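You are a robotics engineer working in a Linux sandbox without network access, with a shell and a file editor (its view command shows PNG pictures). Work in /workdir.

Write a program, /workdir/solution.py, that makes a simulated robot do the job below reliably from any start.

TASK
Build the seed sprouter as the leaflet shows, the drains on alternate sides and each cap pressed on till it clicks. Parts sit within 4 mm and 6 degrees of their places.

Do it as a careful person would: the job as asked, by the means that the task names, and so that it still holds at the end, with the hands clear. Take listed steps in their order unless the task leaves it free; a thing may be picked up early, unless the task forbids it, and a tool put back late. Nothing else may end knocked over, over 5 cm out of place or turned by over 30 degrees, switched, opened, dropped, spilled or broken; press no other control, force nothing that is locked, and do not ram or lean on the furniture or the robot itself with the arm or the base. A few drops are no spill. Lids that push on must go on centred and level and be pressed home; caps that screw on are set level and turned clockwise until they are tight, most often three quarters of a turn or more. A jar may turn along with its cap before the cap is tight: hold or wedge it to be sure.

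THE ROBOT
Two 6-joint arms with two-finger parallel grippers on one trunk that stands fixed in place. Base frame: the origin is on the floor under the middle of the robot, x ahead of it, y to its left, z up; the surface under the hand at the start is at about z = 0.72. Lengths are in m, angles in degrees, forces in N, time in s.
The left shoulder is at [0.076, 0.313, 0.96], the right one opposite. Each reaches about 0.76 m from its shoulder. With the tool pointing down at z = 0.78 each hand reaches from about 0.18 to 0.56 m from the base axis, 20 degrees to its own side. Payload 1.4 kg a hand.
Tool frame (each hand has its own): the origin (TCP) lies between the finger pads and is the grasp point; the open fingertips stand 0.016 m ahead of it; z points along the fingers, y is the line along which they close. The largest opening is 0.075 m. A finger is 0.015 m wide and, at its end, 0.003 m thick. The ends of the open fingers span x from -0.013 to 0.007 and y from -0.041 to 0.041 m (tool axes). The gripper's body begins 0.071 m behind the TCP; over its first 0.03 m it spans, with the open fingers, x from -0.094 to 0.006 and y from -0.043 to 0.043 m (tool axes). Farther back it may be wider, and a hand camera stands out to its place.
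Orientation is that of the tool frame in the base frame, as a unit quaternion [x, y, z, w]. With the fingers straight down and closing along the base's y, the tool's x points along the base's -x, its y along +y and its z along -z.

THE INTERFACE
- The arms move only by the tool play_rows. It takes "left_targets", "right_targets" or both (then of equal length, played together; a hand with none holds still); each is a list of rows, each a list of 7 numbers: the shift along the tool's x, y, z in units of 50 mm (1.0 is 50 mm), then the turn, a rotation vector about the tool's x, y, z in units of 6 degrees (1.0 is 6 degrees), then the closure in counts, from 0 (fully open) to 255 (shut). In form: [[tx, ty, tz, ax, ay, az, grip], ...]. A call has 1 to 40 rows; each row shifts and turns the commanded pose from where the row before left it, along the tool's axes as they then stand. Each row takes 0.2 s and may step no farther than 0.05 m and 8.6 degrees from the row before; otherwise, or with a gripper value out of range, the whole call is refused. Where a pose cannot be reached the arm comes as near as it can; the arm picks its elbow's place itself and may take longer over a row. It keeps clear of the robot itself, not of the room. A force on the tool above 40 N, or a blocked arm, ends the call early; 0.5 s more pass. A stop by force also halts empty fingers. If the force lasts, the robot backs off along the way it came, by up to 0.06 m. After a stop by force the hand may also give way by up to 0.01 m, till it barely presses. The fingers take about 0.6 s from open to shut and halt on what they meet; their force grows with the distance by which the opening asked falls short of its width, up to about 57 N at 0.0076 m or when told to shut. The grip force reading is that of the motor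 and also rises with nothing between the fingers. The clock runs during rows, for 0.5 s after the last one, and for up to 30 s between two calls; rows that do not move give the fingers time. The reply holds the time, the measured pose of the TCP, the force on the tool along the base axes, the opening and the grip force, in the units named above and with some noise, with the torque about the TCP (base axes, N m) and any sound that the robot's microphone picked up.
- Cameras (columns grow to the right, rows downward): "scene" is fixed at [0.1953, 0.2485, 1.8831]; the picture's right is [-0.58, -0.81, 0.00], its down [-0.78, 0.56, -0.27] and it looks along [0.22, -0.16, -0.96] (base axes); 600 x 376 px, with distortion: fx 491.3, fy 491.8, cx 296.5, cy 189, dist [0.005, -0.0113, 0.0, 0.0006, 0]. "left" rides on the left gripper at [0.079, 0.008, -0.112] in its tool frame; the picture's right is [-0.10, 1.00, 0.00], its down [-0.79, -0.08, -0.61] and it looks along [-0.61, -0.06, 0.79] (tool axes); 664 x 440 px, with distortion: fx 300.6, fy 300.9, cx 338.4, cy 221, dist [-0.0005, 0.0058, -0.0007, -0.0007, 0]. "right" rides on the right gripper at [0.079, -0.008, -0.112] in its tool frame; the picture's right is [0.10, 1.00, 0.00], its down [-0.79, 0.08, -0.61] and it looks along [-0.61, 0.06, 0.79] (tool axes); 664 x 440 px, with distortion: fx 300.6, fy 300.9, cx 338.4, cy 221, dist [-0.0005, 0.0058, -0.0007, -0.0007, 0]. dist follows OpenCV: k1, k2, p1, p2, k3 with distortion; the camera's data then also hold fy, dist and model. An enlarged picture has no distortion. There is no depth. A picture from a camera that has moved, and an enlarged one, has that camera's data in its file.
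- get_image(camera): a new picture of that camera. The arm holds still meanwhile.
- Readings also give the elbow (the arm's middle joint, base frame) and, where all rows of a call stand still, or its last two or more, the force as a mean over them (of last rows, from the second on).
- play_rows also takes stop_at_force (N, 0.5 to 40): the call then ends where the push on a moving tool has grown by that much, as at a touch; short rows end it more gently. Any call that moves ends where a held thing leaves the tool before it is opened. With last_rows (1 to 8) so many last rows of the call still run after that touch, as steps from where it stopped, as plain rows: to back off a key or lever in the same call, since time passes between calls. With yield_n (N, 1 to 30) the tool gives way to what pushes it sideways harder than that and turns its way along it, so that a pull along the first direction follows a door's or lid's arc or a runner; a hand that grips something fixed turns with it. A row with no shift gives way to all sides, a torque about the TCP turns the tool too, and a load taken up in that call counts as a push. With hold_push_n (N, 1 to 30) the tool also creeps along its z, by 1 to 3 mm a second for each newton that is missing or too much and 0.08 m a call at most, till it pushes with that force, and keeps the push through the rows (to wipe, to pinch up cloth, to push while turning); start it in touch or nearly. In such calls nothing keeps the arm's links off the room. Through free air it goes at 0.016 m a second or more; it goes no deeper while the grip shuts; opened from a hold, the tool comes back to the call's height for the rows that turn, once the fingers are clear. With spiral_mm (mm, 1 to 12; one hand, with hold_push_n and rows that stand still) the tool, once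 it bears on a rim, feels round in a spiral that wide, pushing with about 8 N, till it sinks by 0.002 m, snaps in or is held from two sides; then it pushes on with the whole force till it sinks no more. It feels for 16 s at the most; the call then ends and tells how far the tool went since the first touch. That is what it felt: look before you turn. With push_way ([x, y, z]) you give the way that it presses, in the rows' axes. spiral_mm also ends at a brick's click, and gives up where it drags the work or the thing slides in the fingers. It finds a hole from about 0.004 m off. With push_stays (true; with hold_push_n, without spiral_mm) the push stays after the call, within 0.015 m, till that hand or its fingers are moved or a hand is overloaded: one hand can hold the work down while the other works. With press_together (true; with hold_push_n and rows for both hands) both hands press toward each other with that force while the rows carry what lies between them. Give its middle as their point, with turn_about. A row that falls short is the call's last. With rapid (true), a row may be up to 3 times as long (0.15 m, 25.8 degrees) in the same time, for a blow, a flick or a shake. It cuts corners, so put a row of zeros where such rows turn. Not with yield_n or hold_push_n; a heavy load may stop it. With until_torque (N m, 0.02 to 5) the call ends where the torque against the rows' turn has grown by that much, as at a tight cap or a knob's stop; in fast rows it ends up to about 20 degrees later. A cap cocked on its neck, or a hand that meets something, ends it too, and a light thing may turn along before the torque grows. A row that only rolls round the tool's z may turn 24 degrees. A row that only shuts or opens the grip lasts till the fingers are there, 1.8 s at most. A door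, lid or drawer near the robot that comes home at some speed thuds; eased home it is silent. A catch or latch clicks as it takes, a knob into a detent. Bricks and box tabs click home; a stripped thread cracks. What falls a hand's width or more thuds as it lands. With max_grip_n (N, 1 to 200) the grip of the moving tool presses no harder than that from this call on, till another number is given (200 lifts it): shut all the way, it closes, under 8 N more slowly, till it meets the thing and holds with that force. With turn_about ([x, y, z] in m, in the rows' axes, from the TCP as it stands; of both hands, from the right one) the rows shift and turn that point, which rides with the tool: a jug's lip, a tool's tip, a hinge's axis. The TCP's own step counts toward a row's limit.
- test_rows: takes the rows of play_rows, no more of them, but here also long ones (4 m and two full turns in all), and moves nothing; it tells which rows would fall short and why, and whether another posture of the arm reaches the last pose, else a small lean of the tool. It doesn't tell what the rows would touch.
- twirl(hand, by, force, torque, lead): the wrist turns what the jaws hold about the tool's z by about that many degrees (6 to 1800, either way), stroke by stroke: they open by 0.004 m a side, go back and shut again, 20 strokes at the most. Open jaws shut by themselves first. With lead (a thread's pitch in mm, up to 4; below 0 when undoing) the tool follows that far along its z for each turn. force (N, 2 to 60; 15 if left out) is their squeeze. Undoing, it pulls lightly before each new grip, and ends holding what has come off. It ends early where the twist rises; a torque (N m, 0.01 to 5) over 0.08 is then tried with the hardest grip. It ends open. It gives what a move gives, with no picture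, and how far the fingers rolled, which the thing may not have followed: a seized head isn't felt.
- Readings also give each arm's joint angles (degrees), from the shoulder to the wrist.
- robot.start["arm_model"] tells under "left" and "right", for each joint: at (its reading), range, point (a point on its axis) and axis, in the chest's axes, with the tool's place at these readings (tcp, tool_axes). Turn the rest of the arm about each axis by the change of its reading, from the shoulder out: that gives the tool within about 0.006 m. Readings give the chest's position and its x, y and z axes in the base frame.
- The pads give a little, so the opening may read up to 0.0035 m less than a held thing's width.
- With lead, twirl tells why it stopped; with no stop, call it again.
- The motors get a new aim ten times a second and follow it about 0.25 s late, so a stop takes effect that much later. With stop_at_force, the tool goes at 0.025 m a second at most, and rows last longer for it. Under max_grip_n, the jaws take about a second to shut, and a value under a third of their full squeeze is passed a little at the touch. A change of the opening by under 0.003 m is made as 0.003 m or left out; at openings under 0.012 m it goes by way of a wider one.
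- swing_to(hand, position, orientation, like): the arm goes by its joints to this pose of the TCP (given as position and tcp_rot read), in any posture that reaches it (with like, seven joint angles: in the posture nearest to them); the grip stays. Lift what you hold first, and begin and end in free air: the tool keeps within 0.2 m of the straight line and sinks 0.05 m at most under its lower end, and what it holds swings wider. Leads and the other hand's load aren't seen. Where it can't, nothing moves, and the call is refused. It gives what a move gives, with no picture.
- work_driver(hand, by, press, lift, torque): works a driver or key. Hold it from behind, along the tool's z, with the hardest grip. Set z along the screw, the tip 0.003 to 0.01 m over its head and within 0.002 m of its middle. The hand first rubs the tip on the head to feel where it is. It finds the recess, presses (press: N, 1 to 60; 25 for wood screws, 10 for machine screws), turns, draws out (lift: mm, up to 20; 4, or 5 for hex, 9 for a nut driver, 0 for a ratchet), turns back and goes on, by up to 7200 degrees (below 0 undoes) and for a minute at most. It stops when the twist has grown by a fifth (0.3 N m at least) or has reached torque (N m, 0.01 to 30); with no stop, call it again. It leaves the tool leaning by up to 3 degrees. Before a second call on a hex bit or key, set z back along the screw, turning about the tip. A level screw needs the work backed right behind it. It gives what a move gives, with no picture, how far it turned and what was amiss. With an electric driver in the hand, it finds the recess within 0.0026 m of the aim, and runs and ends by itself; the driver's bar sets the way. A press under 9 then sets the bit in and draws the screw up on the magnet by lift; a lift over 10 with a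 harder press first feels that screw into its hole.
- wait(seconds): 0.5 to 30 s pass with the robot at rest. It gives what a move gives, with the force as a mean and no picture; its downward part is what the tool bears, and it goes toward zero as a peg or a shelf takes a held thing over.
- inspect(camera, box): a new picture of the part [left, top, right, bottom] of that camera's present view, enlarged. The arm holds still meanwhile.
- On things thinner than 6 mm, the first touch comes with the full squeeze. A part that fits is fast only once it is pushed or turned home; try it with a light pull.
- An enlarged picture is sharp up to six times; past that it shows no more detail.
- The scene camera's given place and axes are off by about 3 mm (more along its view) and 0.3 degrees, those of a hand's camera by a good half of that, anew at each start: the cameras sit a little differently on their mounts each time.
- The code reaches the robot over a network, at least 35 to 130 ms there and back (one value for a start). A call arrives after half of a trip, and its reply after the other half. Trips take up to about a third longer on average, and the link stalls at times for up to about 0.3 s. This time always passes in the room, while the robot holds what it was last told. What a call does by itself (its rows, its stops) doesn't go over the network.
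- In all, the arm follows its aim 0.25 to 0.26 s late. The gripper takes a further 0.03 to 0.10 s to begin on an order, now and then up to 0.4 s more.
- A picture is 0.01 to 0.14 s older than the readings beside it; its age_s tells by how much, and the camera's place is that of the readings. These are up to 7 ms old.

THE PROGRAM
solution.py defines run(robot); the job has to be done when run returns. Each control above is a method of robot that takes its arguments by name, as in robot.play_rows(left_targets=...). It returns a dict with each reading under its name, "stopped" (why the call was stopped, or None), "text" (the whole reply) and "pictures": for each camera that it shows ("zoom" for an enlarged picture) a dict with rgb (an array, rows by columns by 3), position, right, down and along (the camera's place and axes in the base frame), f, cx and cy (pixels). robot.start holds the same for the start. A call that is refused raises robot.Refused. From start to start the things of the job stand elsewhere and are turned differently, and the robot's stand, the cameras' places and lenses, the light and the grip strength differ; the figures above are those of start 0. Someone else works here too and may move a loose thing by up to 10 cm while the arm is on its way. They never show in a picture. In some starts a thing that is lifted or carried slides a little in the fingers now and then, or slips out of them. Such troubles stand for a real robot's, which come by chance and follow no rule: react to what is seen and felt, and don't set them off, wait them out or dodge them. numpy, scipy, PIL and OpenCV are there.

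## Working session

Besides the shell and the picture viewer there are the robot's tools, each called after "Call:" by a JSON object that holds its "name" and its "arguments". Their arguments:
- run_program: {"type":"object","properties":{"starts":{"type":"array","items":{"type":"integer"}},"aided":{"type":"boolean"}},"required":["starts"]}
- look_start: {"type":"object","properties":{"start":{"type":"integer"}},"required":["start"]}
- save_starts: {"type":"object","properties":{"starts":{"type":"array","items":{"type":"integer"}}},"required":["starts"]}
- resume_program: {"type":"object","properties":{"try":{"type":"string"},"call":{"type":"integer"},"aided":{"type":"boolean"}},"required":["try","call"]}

Start 0 reads:
time_s: 0.0
left_position: [0.2415, 0.4846, 1.0219]
left_tcp_rot: [-0.002, 1.0, 0.005, 0.0]
left_force: [0.2, -0.5, -0.2]
left_torque: [0.03, 0.02, 0.01]
left_opening: 0.075
left_finger_force: 0.0
left_joint angles: [-39.1, 4.5, 0.0, 90.4, 84.7, 90.5, -38.8]
left_elbow: [0.0921, 0.3261, 1.223]
right_position: [0.3206, -0.0949, 0.9449]
right_tcp_rot: [-0.002, 1.0, 0.005, 0.001]
right_force: [-0.5, 0.2, -0.4]
right_torque: [-0.02, -0.03, 0.01]
right_opening: 0.075
right_finger_force: 0.0
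right_joint angles: [33.8, 20.8, 0.0, 87.8, 70.9, 89.6, 33.6]
right_elbow: [0.1549, -0.2369, 1.207]
chest position: [-0.0001, -0.0001, 0.9601]
chest axes: [[1.0, 0.0, 0.0], [0.0, 1.0, 0.0], [0.0, 0.0, 1.0]]
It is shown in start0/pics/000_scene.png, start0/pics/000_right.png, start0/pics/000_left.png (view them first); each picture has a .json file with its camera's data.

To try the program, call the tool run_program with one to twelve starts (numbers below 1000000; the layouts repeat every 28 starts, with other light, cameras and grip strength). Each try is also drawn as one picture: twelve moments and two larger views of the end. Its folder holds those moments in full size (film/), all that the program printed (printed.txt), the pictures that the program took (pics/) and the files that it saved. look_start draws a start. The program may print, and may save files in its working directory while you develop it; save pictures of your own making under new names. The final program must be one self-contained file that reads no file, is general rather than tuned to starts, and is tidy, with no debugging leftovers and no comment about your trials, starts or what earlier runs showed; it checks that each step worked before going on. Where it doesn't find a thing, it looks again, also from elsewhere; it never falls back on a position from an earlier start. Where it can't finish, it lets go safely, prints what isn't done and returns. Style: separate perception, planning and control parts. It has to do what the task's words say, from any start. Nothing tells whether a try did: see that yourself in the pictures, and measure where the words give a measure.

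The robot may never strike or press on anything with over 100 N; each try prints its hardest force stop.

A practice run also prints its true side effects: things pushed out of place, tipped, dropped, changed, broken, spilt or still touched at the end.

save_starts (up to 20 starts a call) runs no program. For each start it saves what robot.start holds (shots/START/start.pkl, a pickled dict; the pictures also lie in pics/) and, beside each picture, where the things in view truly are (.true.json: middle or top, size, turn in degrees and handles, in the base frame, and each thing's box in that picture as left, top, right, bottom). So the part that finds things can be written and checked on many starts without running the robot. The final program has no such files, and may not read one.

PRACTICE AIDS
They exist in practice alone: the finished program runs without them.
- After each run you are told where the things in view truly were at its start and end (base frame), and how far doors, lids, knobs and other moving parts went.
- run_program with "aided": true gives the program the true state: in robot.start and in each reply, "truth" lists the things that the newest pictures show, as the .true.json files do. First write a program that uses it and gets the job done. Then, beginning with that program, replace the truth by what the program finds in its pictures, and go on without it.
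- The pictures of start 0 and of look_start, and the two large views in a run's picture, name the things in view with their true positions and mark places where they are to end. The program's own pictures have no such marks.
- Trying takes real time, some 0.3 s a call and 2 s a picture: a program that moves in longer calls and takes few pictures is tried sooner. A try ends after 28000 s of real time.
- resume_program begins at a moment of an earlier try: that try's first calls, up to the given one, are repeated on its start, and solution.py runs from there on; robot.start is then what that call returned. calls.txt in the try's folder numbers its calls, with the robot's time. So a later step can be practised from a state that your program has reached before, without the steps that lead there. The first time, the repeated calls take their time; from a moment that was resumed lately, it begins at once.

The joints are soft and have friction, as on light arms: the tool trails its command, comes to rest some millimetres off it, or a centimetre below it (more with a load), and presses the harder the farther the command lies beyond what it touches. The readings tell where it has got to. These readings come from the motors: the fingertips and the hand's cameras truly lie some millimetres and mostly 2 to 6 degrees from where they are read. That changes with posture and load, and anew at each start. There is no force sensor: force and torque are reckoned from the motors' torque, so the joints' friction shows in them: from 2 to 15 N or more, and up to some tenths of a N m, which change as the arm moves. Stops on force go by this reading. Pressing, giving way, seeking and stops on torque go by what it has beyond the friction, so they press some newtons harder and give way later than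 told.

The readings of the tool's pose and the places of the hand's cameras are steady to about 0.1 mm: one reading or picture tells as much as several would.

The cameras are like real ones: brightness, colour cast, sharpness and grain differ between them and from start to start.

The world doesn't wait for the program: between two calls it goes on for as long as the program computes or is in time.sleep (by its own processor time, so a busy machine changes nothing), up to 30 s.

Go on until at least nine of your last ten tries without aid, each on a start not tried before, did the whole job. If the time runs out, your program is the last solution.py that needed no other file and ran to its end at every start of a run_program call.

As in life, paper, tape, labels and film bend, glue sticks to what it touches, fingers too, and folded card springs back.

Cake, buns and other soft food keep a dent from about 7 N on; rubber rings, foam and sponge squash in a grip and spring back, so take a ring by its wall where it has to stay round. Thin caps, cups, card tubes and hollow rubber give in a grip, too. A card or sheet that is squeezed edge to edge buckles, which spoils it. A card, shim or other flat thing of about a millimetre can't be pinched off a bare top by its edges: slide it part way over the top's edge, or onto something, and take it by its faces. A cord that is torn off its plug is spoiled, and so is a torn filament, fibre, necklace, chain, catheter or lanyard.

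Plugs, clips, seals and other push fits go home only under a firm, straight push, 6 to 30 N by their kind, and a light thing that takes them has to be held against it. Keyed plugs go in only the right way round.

```bash
cd /workdir; ls -laR . | head -50; cat start0/pics/*.json; nproc; python3 -c "import cv2, scipy, numpy; print(cv2.__version__, scipy.__version__, numpy.__version__)"
```

```text
.:
total 16
drwxr-xr-x  4 agent agent 4096 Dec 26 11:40 .
drwxr-xr-x 22 root  root  4096 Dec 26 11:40 ..
drwxr-xr-x  2 agent agent 4096 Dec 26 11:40 pics
drwxr-xr-x  3 agent agent 4096 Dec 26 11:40 start0

./pics:
total 8
drwxr-xr-x 2 agent agent 4096 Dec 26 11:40 .
drwxr-xr-x 4 agent agent 4096 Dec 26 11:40 ..

./start0:
total 12
drwxr-xr-x 3 agent agent 4096 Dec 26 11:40 .
drwxr-xr-x 4 agent agent 4096 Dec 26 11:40 ..
drwxr-xr-x 2 agent agent 4096 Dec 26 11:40 pics

./start0/pics:
total 1140
drwxr-xr-x 2 agent agent   4096 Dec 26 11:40 .
drwxr-xr-x 3 agent agent   4096 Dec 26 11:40 ..
-rw-r--r-- 1 agent agent    278 Jan  1  1970 000_left.json
-rw-r--r-- 1 agent agent 381698 Jan  1  1970 000_left.png
-rw-r--r-- 1 agent agent    278 Jan  1  1970 000_right.json
-rw-r--r-- 1 agent agent 375426 Jan  1  1970 000_right.png
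-rw-r--r-- 1 agent agent    271 Jan  1  1970 000_scene.json
-rw-r--r-- 1 agent agent 384063 Jan  1  1970 000_scene.png
{"position": [0.1623, 0.4908, 1.1349], "right": [0.0924, 0.9956, 0.0124], "down": [0.7871, -0.0807, 0.6114], "along": [0.6098, -0.0468, -0.7912], "f": 300.6, "cx": 338.4, "cy": 221.0, "fy": 300.9, "dist": [-0.0005, 0.0058, -0.0007, -0.0007, 0], "model": "radial", "age_s": 0.05}{"position": [0.2412, -0.1032, 1.0575], "right": [-0.1011, 0.9948, 0.0112], "down": [0.7852, 0.0729, 0.6149], "along": [0.6109, 0.071, -0.7885], "f": 300.6, "cx": 338.4, "cy": 221.0, "fy": 300.9, "dist": [-0.0005, 0.0058, -0.0007, -0.0007, 0], "model": "radial", "age_s": 0.046}{"position": [0.1953, 0.2485, 1.8831], "right": [-0.5801, -0.8146, 0.0], "down": [-0.7834, 0.5578, -0.274], "along": [0.2232, -0.159, -0.9617], "f": 491.3, "cx": 296.5, "cy": 189.0, "fy": 491.8, "dist": [0.005, -0.0113, 0.0, 0.0006, 0], "model": "radial", "age_s": 0.056}2
4.12.0 1.16.1 2.3.5
```

View /workdir/start0/pics/000_scene.png

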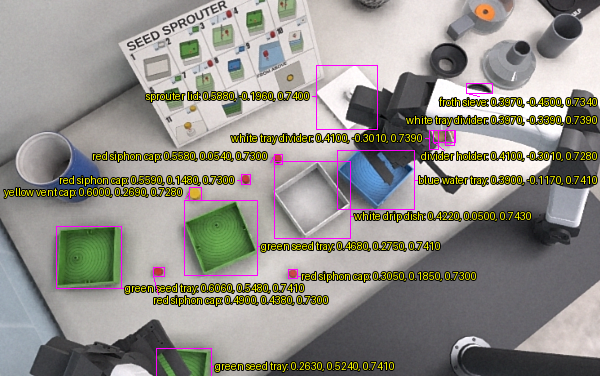

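View /workdir/start0/pics/000_right.png

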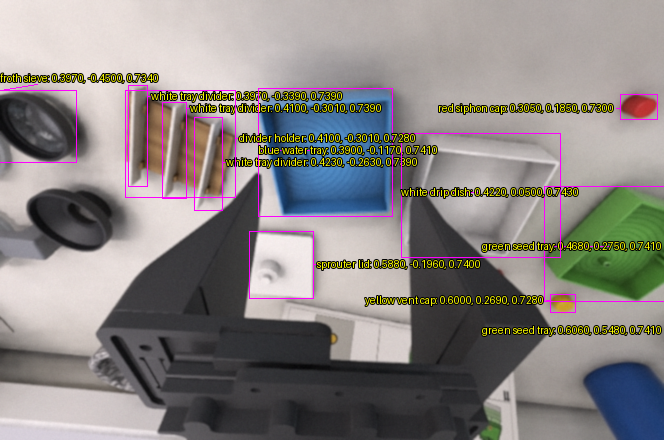

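View /workdir/start0/pics/000_left.png

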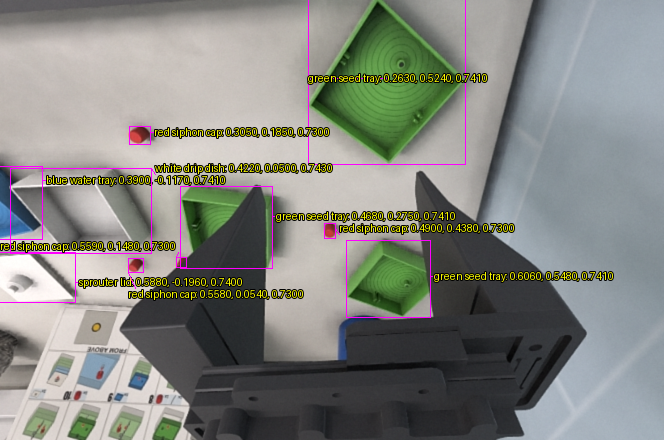

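Call:
{"name": "save_starts", "arguments": {"starts": [0,1,2,3,4,5,6,7,8,9,10,11,12,13]}}

```text
shots/0: start.pkl, pics/000_scene.true.json, pics/000_right.true.json, pics/000_left.true.json
shots/1: start.pkl, pics/000_scene.true.json, pics/000_right.true.json, pics/000_left.true.json
shots/2: start.pkl, pics/000_scene.true.json, pics/000_right.true.json, pics/000_left.true.json
shots/3: start.pkl, pics/000_scene.true.json, pics/000_right.true.json, pics/000_left.true.json
shots/4: start.pkl, pics/000_scene.true.json, pics/000_right.true.json, pics/000_left.true.json
shots/5: start.pkl, pics/000_scene.true.json, pics/000_right.true.json, pics/000_left.true.json
shots/6: start.pkl, pics/000_scene.true.json, pics/000_right.true.json, pics/000_left.true.json
shots/7: start.pkl, pics/000_scene.true.json, pics/000_right.true.json, pics/000_left.true.json
shots/8: start.pkl, pics/000_scene.true.json, pics/000_right.true.json, pics/000_left.true.json
shots/9: start.pkl, pics/000_scene.true.json, pics/000_right.true.json, pics/000_left.true.json
shots/10: start.pkl, pics/000_scene.true.json, pics/000_right.true.json, pics/000_left.true.json
shots/11: start.pkl, pics/000_scene.true.json, pics/000_right.true.json, pics/000_left.true.json
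shots/12: start.pkl, pics/000_scene.true.json, pics/000_right.true.json, pics/000_left.true.json
shots/13: start.pkl, pics/000_scene.true.json, pics/000_right.true.json, pics/000_left.true.json
```

```bash
cd /workdir; cat > solution.py <<'EOF'
import numpy as np
from PIL import Image
def run(robot):
    print(robot.start.keys())
    for k,v in robot.start.items():
        if k!='pictures': print(k, v)
    r=robot.inspect(camera="scene", box=[110,0,340,150])
    print(r['text'])
    print({k:(v if k!='rgb' else v.shape) for k,v in r['pictures']['zoom'].items()})
    r=robot.inspect(camera="scene", box=[120,20,230,100])
    r=robot.inspect(camera="scene", box=[210,0,320,80])
    r=robot.inspect(camera="scene", box=[140,70,250,150])
    r=robot.inspect(camera="scene", box=[220,40,330,120])
    r=robot.inspect(camera="scene", box=[170,180,280,290])
    r=robot.inspect(camera="right", box=[110,70,260,220])
    r=robot.inspect(camera="left", box=[300,0,470,170])
EOF
```

```text
(no output)
```

Call:
{"name": "run_program", "arguments": {"starts": [0], "aided": true}}

```text
start 0: the program ran to its end; ended at 1 s after 8 calls; force stops 0; side effects: none; picture: runs/002_start0/film.png
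truly, at the start (base frame, m): green seed tray middle [0.468, 0.275, 0.741], turned -12.0 degrees; white tray divider middle [0.423, -0.263, 0.739], turned -109.0 degrees; green seed tray middle [0.606, 0.548, 0.741], turned 59.0 degrees; white tray divider middle [0.41, -0.301, 0.739], turned -109.0 degrees; green seed tray middle [0.263, 0.524, 0.741], turned 140.0 degrees; white tray divider middle [0.397, -0.339, 0.739], turned -109.0 degrees; blue water tray middle [0.39, -0.117, 0.741], turned -80.0 degrees; sprouter lid middle [0.588, -0.196, 0.74], turned -88.0 degrees; red siphon cap middle [0.305, 0.185, 0.73], turned 46.0 degrees; red siphon cap middle [0.559, 0.148, 0.73], turned 58.0 degrees; red siphon cap middle [0.49, 0.438, 0.73], turned 102.0 degrees; red siphon cap middle [0.558, 0.054, 0.73], turned -55.0 degrees; yellow vent cap middle [0.6, 0.269, 0.728], turned 163.0 degrees; white drip dish middle [0.422, 0.05, 0.743], turned -90.0 degrees; divider holder middle [0.41, -0.301, 0.728], turned -109.0 degrees; froth sieve middle [0.397, -0.45, 0.734], turned -90.0 degrees
truly, at the end (base frame, m): green seed tray middle [0.468, 0.275, 0.741], turned -12.0 degrees; white tray divider middle [0.423, -0.263, 0.739], turned -109.0 degrees; green seed tray middle [0.606, 0.548, 0.741], turned 59.0 degrees; white tray divider middle [0.41, -0.301, 0.739], turned -109.0 degrees; green seed tray middle [0.263, 0.524, 0.741], turned 140.0 degrees; white tray divider middle [0.397, -0.339, 0.739], turned -109.0 degrees; blue water tray middle [0.39, -0.117, 0.741], turned -80.0 degrees; sprouter lid middle [0.588, -0.196, 0.74], turned -88.0 degrees; red siphon cap middle [0.305, 0.185, 0.73], turned 46.0 degrees; red siphon cap middle [0.559, 0.148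, 0.73], turned 58.0 degrees; red siphon cap middle [0.49, 0.438, 0.73], turned 102.0 degrees; red siphon cap middle [0.558, 0.054, 0.73], turned -55.0 degrees; yellow vent cap middle [0.6, 0.269, 0.728], turned 163.0 degrees; white drip dish middle [0.422, 0.05, 0.743], turned -90.0 degrees; divider holder middle [0.41, -0.301, 0.728], turned -109.0 degrees; froth sieve middle [0.397, -0.45, 0.734], turned -90.0 degrees
.72, 0.74]}, {'name': 'red siphon cap', 'centre': [0.558, 0.054, 0.73], 'size': [0.019, 0.019, 0.02], 'yaw': -55.0, 'tilt': 0, 'foot_top_z': [0.72, 0.74]}, {'name': 'yellow vent cap', 'centre': [0.6, 0.269, 0.728], 'size': [0.028, 0.028, 0.016], 'yaw': 163.0, 'tilt': 0, 'foot_top_z': [0.72, 0.736]}, {'name': 'white drip dish', 'centre': [0.422, 0.05, 0.743], 'size': [0.13, 0.13, 0.046], 'yaw': -90.0, 'tilt': 0, 'foot_top_z': [0.72, 0.766]}, {'name': 'divider holder', 'centre': [0.41, -0.301, 0.728], 'size': [0.116, 0.09, 0.017], 'yaw': -109.0, 'tilt': 0, 'foot_top_z': [0.72, 0.737]}, {'name': 'froth sieve', 'centre': [0.397, -0.45, 0.734], 'size': [0.075, 0.075, 0.029], 'yaw': -90.0, 'tilt': 0, 'foot_top_z': [0.72, 0.749]}]
arm_model {'left': {'at': [-39.07, 4.47, 0.0, 90.4, 84.7, 90.47, -38.85], 'range': [[-148.0, 173.0], [-88.0, 118.0], [0.0, 0.0], [2.0, 175.0], [-88.0, 88.0], [2.0, 178.0], [-118.0, 118.0]], 'point': [[0.06, 0.3, -0.0409], [0.0755, 0.3126, 0.0], [0.0755, 0.3126, 0.0], [0.0915, 0.3255, 0.2632], [0.285, 0.4826, 0.3022], [0.3161, 0.5079, 0.2285], [0.2854, 0.4834, 0.1929]], 'axis': [[0.0, 0.0, -1.0], [-0.6303, 0.7764, 0.0], [0.0, 0.0, 0.0], [-0.6303, 0.7764, 0.0], [-0.6303, 0.7764, 0.0], [0.7764, 0.6302, 0.0076], [-0.0008, -0.0112, 0.9999]], 'slides': [False, False, False, False, False, False, False], 'tcp': [0.2415, 0.4847, 0.0619], 'tool_axes':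 [[-1.0, -0.0039, -0.0008], [-0.0039, 0.9999, 0.0111], [0.0008, 0.0112, -0.9999]]}, 'right': {'at': [33.77, 20.83, 0.0, 87.8, 70.93, 89.6, 33.62], 'range': [[-148.0, 173.0], [-88.0, 118.0], [0.0, 0.0], [2.0, 175.0], [-88.0, 88.0], [2.0, 178.0], [-118.0, 118.0]], 'point': [[0.06, -0.3, -0.0409], [0.0766, -0.2889, 0.0], [0.0766, -0.2889, 0.0], [0.1546, -0.2367, 0.2467], [0.3636, -0.097, 0.2253], [0.3969, -0.0747, 0.1516], [0.3641, -0.0963, 0.116]], 'axis': [[0.0, 0.0, 1.0], [-0.5559, 0.8312, 0.0], [0.0, 0.0, 0.0], [-0.5559, 0.8312, 0.0], [-0.5559, 0.8312, 0.0], [-0.8312, -0.5559, -0.0077], [0.0025, 0.0101, -0.9999]], 'slides': [False, False, False, False, False, False, False], 'tcp': [0.3205, -0.0951, -0.0151], 'tool_axes': [[-1.0, -0.0027, -0.0025], [-0.0027, 0.9999, 0.0101], [0.0025, 0.0101, -0.9999]]}}
2.51 times; it has an f, cx and cy of its own
{'position': array([0.1953, 0.2485, 1.8831]), 'right': array([-0.5801, -0.8146,  0.    ]), 'down': array([-0.7834,  0.5578, -0.274 ]), 'along': array([ 0.2232, -0.159 , -0.9617]), 'f': 1234.9, 'cx': 479.8, 'cy': 474.5, 'age_s': 0.05, 'rgb': (377, 600, 3)}
```

```bash
cd /workdir; ls -R runs | head -60; cat runs/002_start0/printed.txt | cut -c1-3500; cat runs/002_start0/calls.txt; cat shots/0/pics/000_scene.true.json
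```

```text
runs:
002_start0

runs/002_start0:
calls.txt
film
film.png
pics
printed.txt
solution.py

runs/002_start0/film:
00_0s.png
01_0s.png
02_0s.png
03_0s.png
04_0s.png
05_0s.png
06_1s.png
07_1s.png
08_1s.png
09_1s.png
10_1s.png
11_1s.png

runs/002_start0/pics:
000_left.json
000_left.png
000_right.json
000_right.png
000_scene.json
000_scene.png
001_zoom.json
001_zoom.png
002_zoom.json
002_zoom.png
003_zoom.json
003_zoom.png
004_zoom.json
004_zoom.png
005_zoom.json
005_zoom.png
006_zoom.json
006_zoom.png
007_zoom.json
007_zoom.png
008_zoom.json
008_zoom.png
dict_keys(['stopped', 'text', 'time_s', 'left_position', 'left_tcp_rot', 'left_force', 'left_torque', 'left_opening', 'left_finger_force', 'left_joint angles', 'left_elbow', 'right_position', 'right_tcp_rot', 'right_force', 'right_torque', 'right_opening', 'right_finger_force', 'right_joint angles', 'right_elbow', 'chest position', 'chest axes', 'truth', 'pictures', 'arm_model'])
stopped None
text time_s: 0.0
left_position: [0.2415, 0.4846, 1.0219]
left_tcp_rot: [-0.002, 1.0, 0.005, 0.0]
left_force: [0.2, -0.5, -0.2]
left_torque: [0.03, 0.02, 0.01]
left_opening: 0.075
left_finger_force: 0.0
left_joint angles: [-39.1, 4.5, 0.0, 90.4, 84.7, 90.5, -38.8]
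left_elbow: [0.0921, 0.3261, 1.223]
right_position: [0.3206, -0.0949, 0.9449]
right_tcp_rot: [-0.002, 1.0, 0.005, 0.001]
right_force: [-0.5, 0.2, -0.4]
right_torque: [-0.02, -0.03, 0.01]
right_opening: 0.075
right_finger_force: 0.0
right_joint angles: [33.8, 20.8, 0.0, 87.8, 70.9, 89.6, 33.6]
right_elbow: [0.1549, -0.2369, 1.207]
chest position: [-0.0001, -0.0001, 0.9601]
chest axes: [[1.0, 0.0, 0.0], [0.0, 1.0, 0.0], [0.0, 0.0, 1.0]]
time_s 0.0
left_position [0.2415, 0.4846, 1.0219]
left_tcp_rot [-0.002, 1.0, 0.005, 0.0]
left_force [0.2, -0.5, -0.2]
left_torque [0.03, 0.02, 0.01]
left_opening 0.075
left_finger_force 0.0
left_joint angles [-39.1, 4.5, 0.0, 90.4, 84.7, 90.5, -38.8]
left_elbow [0.0921, 0.3261, 1.223]
right_position [0.3206, -0.0949, 0.9449]
right_tcp_rot [-0.002, 1.0, 0.005, 0.001]
right_force [-0.5, 0.2, -0.4]
right_torque [-0.02, -0.03, 0.01]
right_opening 0.075
right_finger_force 0.0
right_joint angles [33.8, 20.8, 0.0, 87.8, 70.9, 89.6, 33.6]
right_elbow [0.1549, -0.2369, 1.207]
chest position [-0.0001, -0.0001, 0.9601]
chest axes [[1.0, 0.0, 0.0], [0.0, 1.0, 0.0], [0.0, 0.0, 1.0]]
truth [{'name': 'green seed tray', 'centre': [0.468, 0.275, 0.741], 'size': [0.13, 0.13, 0.042], 'yaw': -12.0, 'tilt': 0, 'foot_top_z': [0.72, 0.762]}, {'name': 'white tray divider', 'centre': [0.423, -0.263, 0.739], 'size': [0.003, 0.122, 0.022], 'yaw': -109.0, 'tilt': 0, 'foot_top_z': [0.728, 0.75]}, {'name': 'green seed tray', 'centre': [0.606, 0.548, 0.741], 'size': [0.13, 0.13, 0.042], 'yaw': 59.0, 'tilt': 0, 'foot_top_z': [0.72, 0.762]}, {'name': 'white tray divider', 'centre': [0.41, -0.301, 0.739], 'size': [0.003, 0.122, 0.022], 'yaw': -109.0, 'tilt': 0, 'foot_top_z': [0.728, 0.75]}, {'name': 'green seed tray', 'centre': [0.263, 0.524, 0.741], 'size': [0.13, 0.13, 0.042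], 'yaw': 140.0, 'tilt': 0, 'foot_top_z': [0.72, 0.762]}, {'name': 'white tray divider', 'centre': [0.397, -0.339, 0.739], 'size': [0.003, 0.122, 0.022], 'yaw': -109.0, 'tilt': 0, 'foot_top_z': [0.728, 0.75]}, {'name': 'blue water tray', 'centre': [0.39, -0.117, 0.741], 'size': [0.13, 0.13, 0.042], 'yaw': -80.0, 'tilt': 0, 'foot_top_z': [0.72, 0.762]}, {'name': 'sprouter lid', 'centre': [0.588, -0.196, 0.74], 'size': [0.13, 0.13, 0.04], 'yaw': -88.0, 'tilt': 0, 'foot_top_z': [0.72, 0.76]}, {'name': 'red siphon cap', 'centre': [0.305, 0.185, 0.73], 'size': [0.019, 0.019, 0.02], 'yaw': 46.0, 'tilt': 0, 'foot_top_z': [0.72, 0.74]}, {'name': 'red siphon cap', 'centre': [0.559, 0.148, 0.73], 'size': [0.019, 0.019, 0.02], 'yaw': 58.0, 'tilt': 0, 'foot_top_z': [0.72, 0.74]}, {'name': 'red siphon cap', 'centre': [0.49, 0.438, 0.73], 'size': [0.019, 0.019, 0.02], 'yaw': 102.0, 'tilt': 0, 'foot_top_z': [0.72, 0.74]}, {'name': 'red siphon cap', 'centre': [0.558, 0.054, 0.73], 'size': [0.019, 0.019, 0.02], 'yaw': -55.0, 'tilt': 0, 'foot_top_z': [0.72, 0.74]}, {'name': 'yellow vent cap', 'centre': [0.6, 0.269, 0.728], 'size': [0.028, 0.028, 0.016], 'yaw': 163.0, 'tilt': 0, 'foot_top_z': [0.72, 0.736]}, {'name': 'white drip dish', 'centre': [0.422, 0.05, 0.743], 'size': [0.13, 0.13, 0.046], 'yaw': -90.0, 'tilt': 0, 'foot_top_z': [0.72, 0.766]}, {'name': 'divider holder', 'centre': [0.41, -0.301, 0.728], 'size': [0.116, 0.09, 0.017], 'yaw': -109.0, 'tilt': 0, 'foot_top_z': [0.72, 0.737]}, {'name': 'froth sieve', 'centre': [0.397, -0.45, 0.734], 'size': [0.075, 0.075, 0.029], 'yaw': -90.0, 'tilt': 0, 'foot_top_z': [0.72, 0.749]}]
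arm_model {'left': {'at': [-39.07, 4.47, 0.0, 90.4, 84.7, 90.47, -38.85], 'range': [[-148.0, 173.0], [-88.0, 118.0], [0.0, 0.0], [2.0, 175.0], [-88.0, 88.0], [2.0, 178.0], [-118.0, 118.0]], 'point': [[0.06, 0.3, -0.0409], [0.0755, 0.3126, 0.0], [0.0755, 0.3126, 0.0], [0.0915, 0.3255, 0.2632], [0.285, 0.4826, 0.3022], [0.3161, 0.5079, 0.2285], [0.2854, 0.4834, 0.1929]], 'axis': [[0.0, 0.0, -1.0], [-0.6303, 0.7764, 0.0], [0.0, 0.0, 0.0], [-0.6303, 0.7764, 0.0], [-0.6303, 0.7764, 0.0], [0.7764, 0.6302, 0.0076], [-0.0008, -0.0112, 0.9999]], 'slides': [False, False, False, False, False, False, False], 'tcp': [0.2415, 0.4847, 0.0619], 'tool_axes': [[-1.0, -0.0039, -0.0008], [-0.0039, 0.9999, 0.0111], [0.0008, 0.0112, -0.9999]]}, 'right': {'at': [33.77, 20.83, 0.0, 87.8, 70.93, 89.6, 33.62], 'range': [[-148.0, 173.0], [-88.0, 118.0], [0.0, 0.0], [2.0, 175.0], [-88.0, 88.0], [2.0, 178.0], [-118.0, 118.0]], 'point': [[0.06, -0.3, -0.0409], [0.0766, -0.2889, 0.0], [0.0766, -0.2889, 0.0], [0.1546, -0.2367, 0.2467], [0.3636, -0.097, 0.2253], [0.3969, -0.0747, 0.1516], [0.3641, -0.0963, 0.116]], 'axis': [[0.0, 0.0, 1.0], [-0.5559, 0.8312, 0.0], [0.0, 0.0, 0.0], [-0.5559, 0.8312, 0.0], [-0.5559, 0.8312, 0.0], [-0.8312, -0.5559, -0.0077], [0.0025, 0.0101, -0.9999]], 'slides': [False, False, False, False, False, False, False], 'tcp': [0.3205, -0.0951, -0.0151], 'tool_axes': [[-1.0, -0.0027, -0.0025], [-0.0027, 0.9999, 0.0101], [0.0025, 0.0101, -0.9999]]}}
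2.51 times; it has an f, cx and cy of its own
{'position': array([0.1953, 0.2485, 1.8831]), 'right': array([-0.5801, -0.8146,  0.    ]), 'down': array([-0.7834,  0.5578, -0.274 ]), 'along': array([ 0.2232, -0.159 , -0.9617]), 'f': 1234.9, 'cx': 479.8, 'cy': 474.5, 'age_s': 0.05, 'rgb': (377, 600, 3)}
1 0.1 s inspect
2 0.1 s inspect
3 0.2 s inspect
4 0.3 s inspect
5 0.4 s inspect
6 0.5 s inspect
7 0.6 s inspect
8 0.7 s inspect
{"time_s": 0.0, "things": [{"name": "green seed tray", "centre": [0.468, 0.275, 0.741], "size": [0.13, 0.13, 0.042], "yaw": -12.0, "tilt": 0, "foot_top_z": [0.72, 0.762], "box": [184, 200, 257, 275]}, {"name": "white tray divider", "centre": [0.423, -0.263, 0.739], "size": [0.003, 0.122, 0.022], "yaw": -109.0, "tilt": 0, "foot_top_z": [0.728, 0.75]}, {"name": "green seed tray", "centre": [0.606, 0.548, 0.741], "size": [0.13, 0.13, 0.042], "yaw": 59.0, "tilt": 0, "foot_top_z": [0.72, 0.762], "box": [56, 226, 121, 288]}, {"name": "white tray divider", "centre": [0.41, -0.301, 0.739], "size": [0.003, 0.122, 0.022], "yaw": -109.0, "tilt": 0, "foot_top_z": [0.728, 0.75], "box": [429, 130, 438, 149]}, {"name": "green seed tray", "centre": [0.263, 0.524, 0.741], "size": [0.13, 0.13, 0.042], "yaw": 140.0, "tilt": 0, "foot_top_z": [0.72, 0.762], "box": [156, 348, 211, 382]}, {"name": "white tray divider", "centre": [0.397, -0.339, 0.739], "size": [0.003, 0.122, 0.022], "yaw": -109.0, "tilt": 0, "foot_top_z": [0.728, 0.75], "box": [445, 130, 454, 145]}, {"name": "blue water tray", "centre": [0.39, -0.117, 0.741], "size": [0.13, 0.13, 0.042], "yaw": -80.0, "tilt": 0, "foot_top_z": [0.72, 0.762], "box": [337, 150, 414, 209]}, {"name": "sprouter lid", "centre": [0.588, -0.196, 0.74], "size": [0.13, 0.13, 0.04], "yaw": -88.0, "tilt": 0, "foot_top_z": [0.72, 0.76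], "box": [316, 65, 377, 129]}, {"name": "red siphon cap", "centre": [0.305, 0.185, 0.73], "size": [0.019, 0.019, 0.02], "yaw": 46.0, "tilt": 0, "foot_top_z": [0.72, 0.74], "box": [288, 269, 297, 278]}, {"name": "red siphon cap", "centre": [0.559, 0.148, 0.73], "size": [0.019, 0.019, 0.02], "yaw": 58.0, "tilt": 0, "foot_top_z": [0.72, 0.74], "box": [241, 174, 250, 184]}, {"name": "red siphon cap", "centre": [0.49, 0.438, 0.73], "size": [0.019, 0.019, 0.02], "yaw": 102.0, "tilt": 0, "foot_top_z": [0.72, 0.74], "box": [153, 267, 164, 276]}, {"name": "red siphon cap", "centre": [0.558, 0.054, 0.73], "size": [0.019, 0.019, 0.02], "yaw": -55.0, "tilt": 0, "foot_top_z": [0.72, 0.74], "box": [274, 154, 282, 164]}, {"name": "yellow vent cap", "centre": [0.6, 0.269, 0.728], "size": [0.028, 0.028, 0.016], "yaw": 163.0, "tilt": 0, "foot_top_z": [0.72, 0.736], "box": [189, 187, 201, 200]}, {"name": "white drip dish", "centre": [0.422, 0.05, 0.743], "size": [0.13, 0.13, 0.046], "yaw": -90.0, "tilt": 0, "foot_top_z": [0.72, 0.766], "box": [274, 161, 350, 238]}, {"name": "divider holder", "centre": [0.41, -0.301, 0.728], "size": [0.116, 0.09, 0.017], "yaw": -109.0, "tilt": 0, "foot_top_z": [0.72, 0.737], "box": [433, 130, 455, 142]}, {"name": "froth sieve", "centre": [0.397, -0.45, 0.734], "size": [0.075, 0.075, 0.029], "yaw": -90.0, "tilt": 0, "foot_top_z": [0.72, 0.749], "box": [466, 83, 492, 93]}]}
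```

View /workdir/runs/002_start0/pics/001_zoom.png

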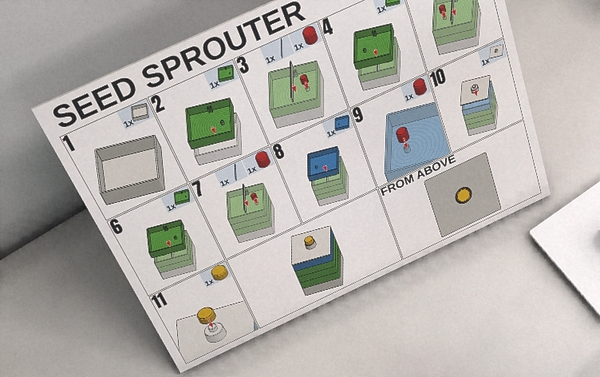

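```bash
cd /workdir; mkdir -p tmp; cat > tools.py <<'EOF'
import numpy as np, cv2, sys
def montage(files, out, cols=2, scale=1.0):
    ims=[cv2.imread(f) if isinstance(f,str) else f for f in files]
    ims=[cv2.resize(i,None,fx=scale,fy=scale,interpolation=cv2.INTER_CUBIC if scale>1 else cv2.INTER_AREA) for i in ims]
    h=max(i.shape[0] for i in ims); w=max(i.shape[1] for i in ims)
    rows=(len(ims)+cols-1)//cols
    M=np.zeros((rows*h,cols*w,3),np.uint8)
    for k,i in enumerate(ims):
        M[(k//cols)*h:(k//cols)*h+i.shape[0],(k%cols)*w:(k%cols)*w+i.shape[1]]=i
    cv2.imwrite(out,M)
if __name__=='__main__':
    montage(sys.argv[4:], sys.argv[1], int(sys.argv[2]), float(sys.argv[3]))
EOF
P=runs/002_start0/pics; python3 tools.py tmp/a.png 2 1.3 $P/002_zoom.png $P/003_zoom.png $P/004_zoom.png $P/005_zoom.png;  python3 tools.py tmp/b.png 2 1 $P/006_zoom.png $P/007_zoom.png $P/008_zoom.png
```

```text
(no output)
```

View /workdir/tmp/a.png

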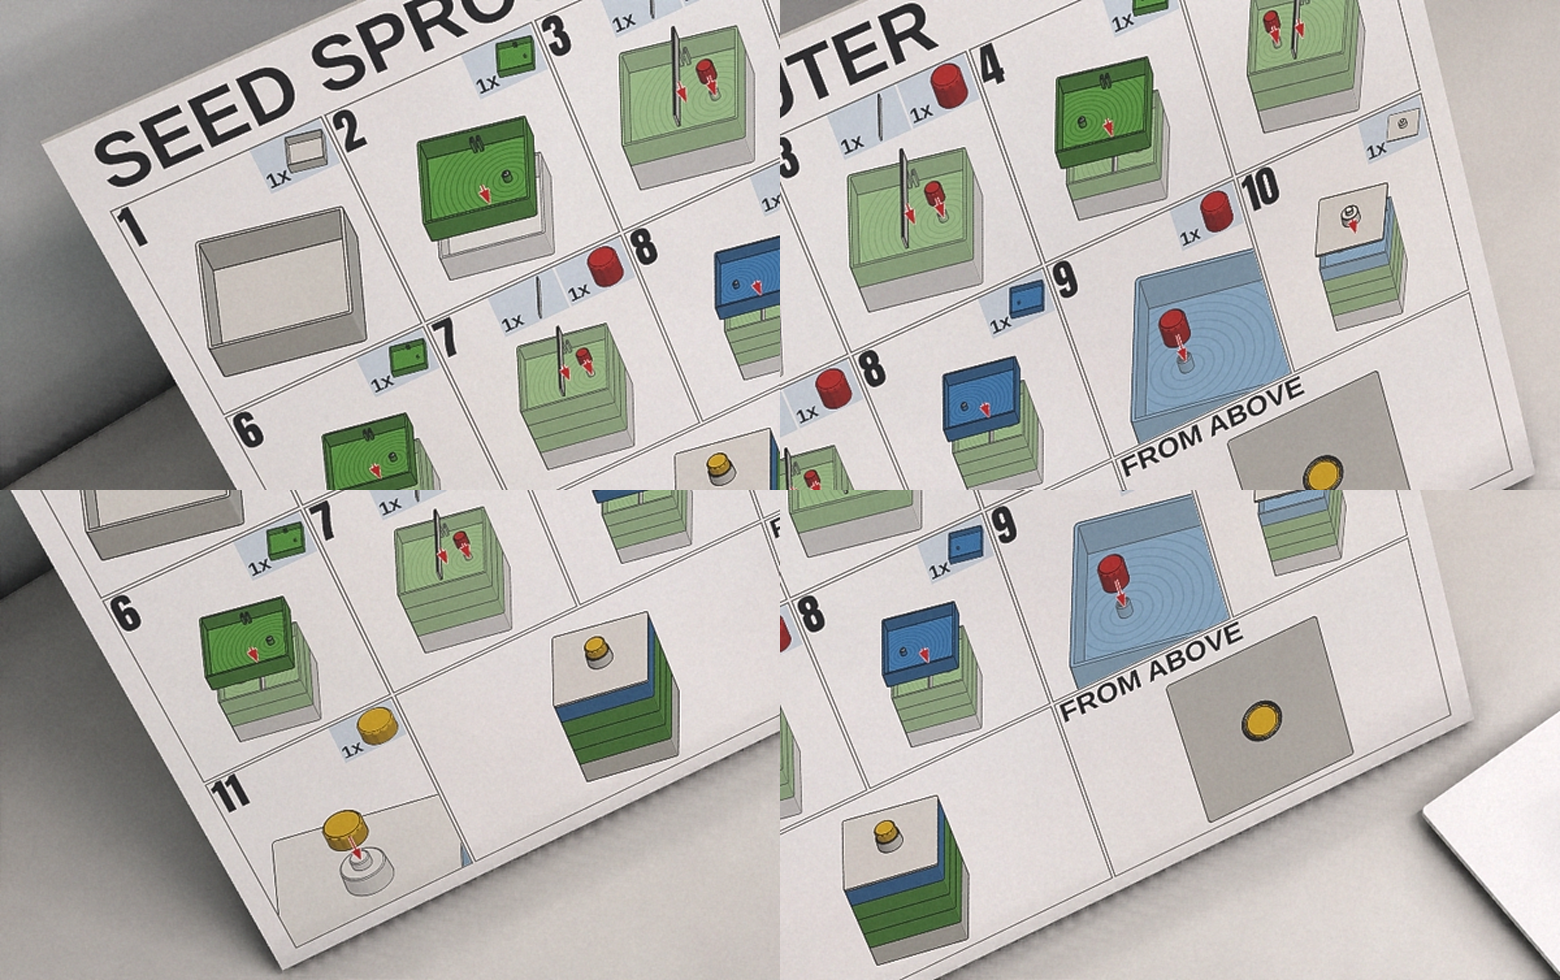

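View /workdir/tmp/b.png

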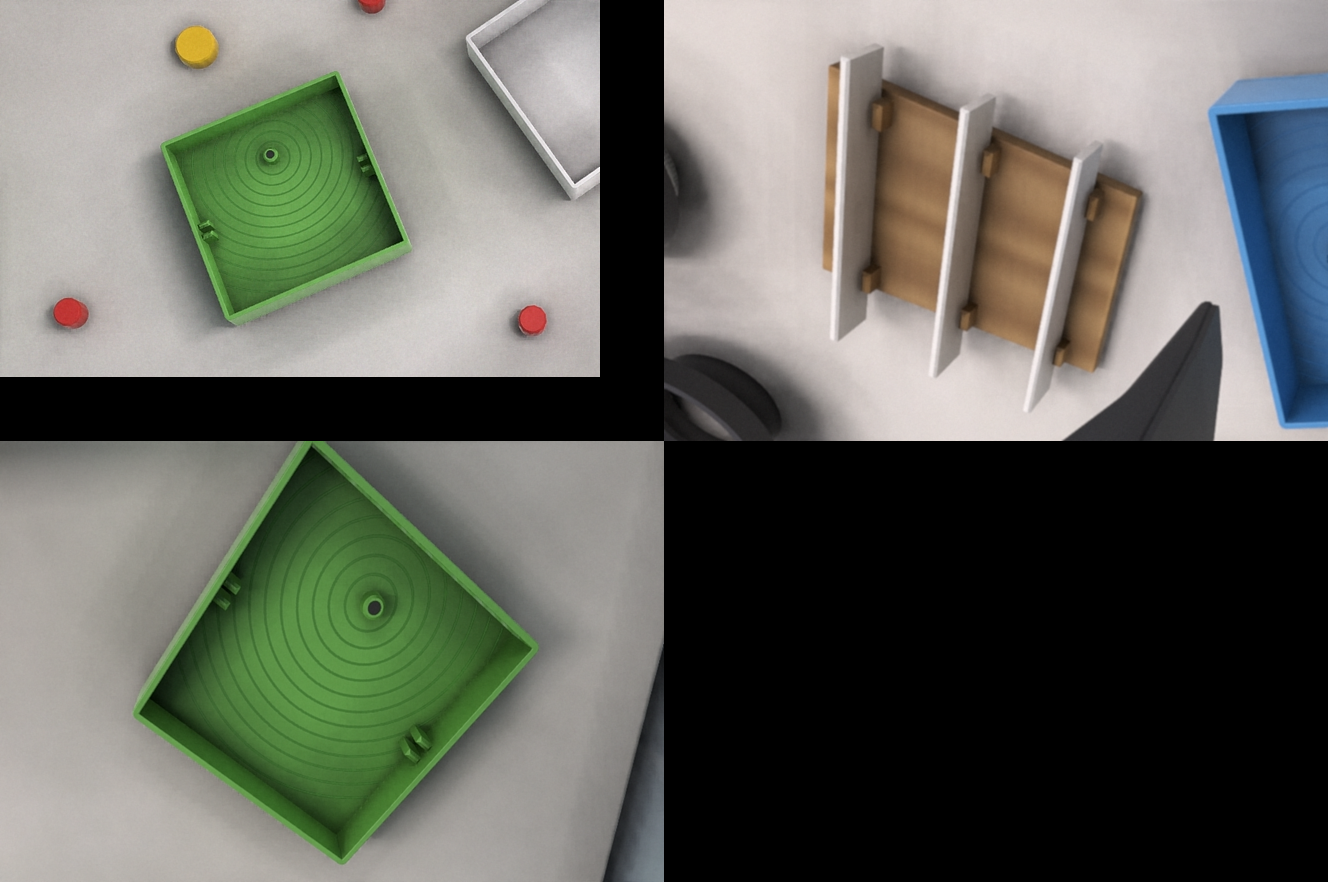

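```bash
cd /workdir; ls shots/1 shots/1/pics; python3 - <<'EOF'
import pickle, json, numpy as np, cv2
from tools import montage
ims=[]
for s in range(14):
    d=pickle.load(open(f'shots/{s}/start.pkl','rb'))
    ims.append(cv2.cvtColor(d['pictures']['scene']['rgb'],cv2.COLOR_RGB2BGR))
    p=d['pictures']['scene']
    print(s,p['position'],p['along'],p['right'],p['f'],d['left_position'],d['right_position'],d['chest position'])
montage(ims[:6],'tmp/a.png',3,1.0)
montage(ims[6:14],'tmp/b.png',3,1.0)
print(d['pictures']['scene'].keys())
EOF
```

```text
shots/1:
pics
start.pkl

shots/1/pics:
000_left.json
000_left.png
000_left.true.json
000_right.json
000_right.png
000_right.true.json
000_scene.json
000_scene.png
000_scene.true.json
0 [0.1953 0.2485 1.8831] [ 0.2232 -0.159  -0.9617] [-0.5801 -0.8146  0.    ] 491.3 [0.2415, 0.4846, 1.0219] [0.3206, -0.0949, 0.9449] [-0.0001, -0.0001, 0.9601]
1 [ 0.2178 -0.8506  1.1677] [ 0.2094  0.8971 -0.389 ] [ 0.9738 -0.2273  0.    ] 462.5 [0.3427, 0.2398, 0.9972] [0.2694, -0.0504, 0.9739] [0.0001, -0.0, 0.9601]
2 [0.2495 0.168  1.8605] [ 0.1764 -0.0829 -0.9808] [-0.4255 -0.905   0.    ] 466.8 [0.2332, 0.4917, 0.9703] [0.2581, -0.0896, 1.0104] [0.0001, -0.0002, 0.9602]
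3 [ 0.1547 -0.6253  1.3969] [ 0.3805  0.685  -0.6212] [ 0.8742 -0.4856  0.    ] 402.0 [0.2277, 0.494, 0.9806] [0.2705, -0.0459, 0.9447] [0.0002, -0.0001, 0.9599]
4 [ 0.3924 -0.7918  1.4585] [-0.0372  0.7111 -0.7021] [0.9986 0.0522 0.    ] 411.7 [0.3548, 0.4876, 0.945] [0.3389, -0.2021, 0.9448] [-0.0, -0.0, 0.9598]
5 [ 0.     -0.7044  1.0783] [ 0.6223  0.7347 -0.27  ] [ 0.7631 -0.6463  0.    ] 508.3 [0.3785, 0.3076, 0.9447] [0.2722, -0.0209, 0.9896] [0.0001, 0.0001, 0.9601]
6 [ 0.0623 -0.0829  2.2132] [ 0.2764  0.1449 -0.9501] [ 0.4644 -0.8856  0.    ] 508.3 [0.312, 0.5428, 0.9479] [0.3664, -0.1472, 0.9453] [-0.0001, -0.0001, 0.96]
7 [ 0.0906 -0.804   1.2825] [ 0.4832  0.7547 -0.4438] [ 0.8422 -0.5392  0.    ] 508.3 [0.3157, 0.2356, 1.0247] [0.3652, -0.4662, 0.9423] [-0.0001, -0.0, 0.9601]
8 [0.11   0.1595 1.9049] [ 0.295  -0.0804 -0.9521] [-0.2629 -0.9648  0.    ] 508.3 [0.2383, 0.4857, 0.9962] [0.3229, -0.0856, 0.9452] [0.0, 0.0002, 0.9599]
9 [ 0.0478 -1.1068  1.6236] [ 0.2706  0.754  -0.5986] [ 0.9412 -0.3378  0.    ] 508.3 [0.349, 0.1872, 0.9445] [0.2525, -0.1033, 1.0145] [0.0001, 0.0002, 0.9599]
10 [ 0.1286 -0.9793  1.0652] [ 0.3539  0.9012 -0.2504] [ 0.9308 -0.3655  0.    ] 505.0 [0.3709, 0.4584, 0.9434] [0.342, -0.2781, 0.9688] [0.0001, 0.0003, 0.96]
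11 [0.2014 0.127  1.8993] [ 0.1449 -0.0057 -0.9894] [-0.0392 -0.9992  0.    ] 408.2 [0.2682, 0.582, 0.9449] [0.2685, -0.0487, 0.9445] [0.0001, -0.0002, 0.9599]
12 [ 0.2838 -0.3752  1.6606] [ 0.1759  0.4598 -0.8704] [ 0.934  -0.3574  0.    ] 383.1 [0.3439, 0.3295, 0.9446] [0.2734, -0.0156, 0.945] [0.0001, -0.0, 0.9601]
13 [ 0.142  -1.0056  1.5563] [ 0.2801  0.778  -0.5623] [ 0.9409 -0.3388  0.    ] 508.3 [0.3534, 0.1771, 0.9449] [0.3133, -0.1158, 0.9704] [-0.0, 0.0, 0.96]
dict_keys(['position', 'right', 'down', 'along', 'f', 'cx', 'cy', 'fy', 'dist', 'model', 'age_s', 'rgb'])
```

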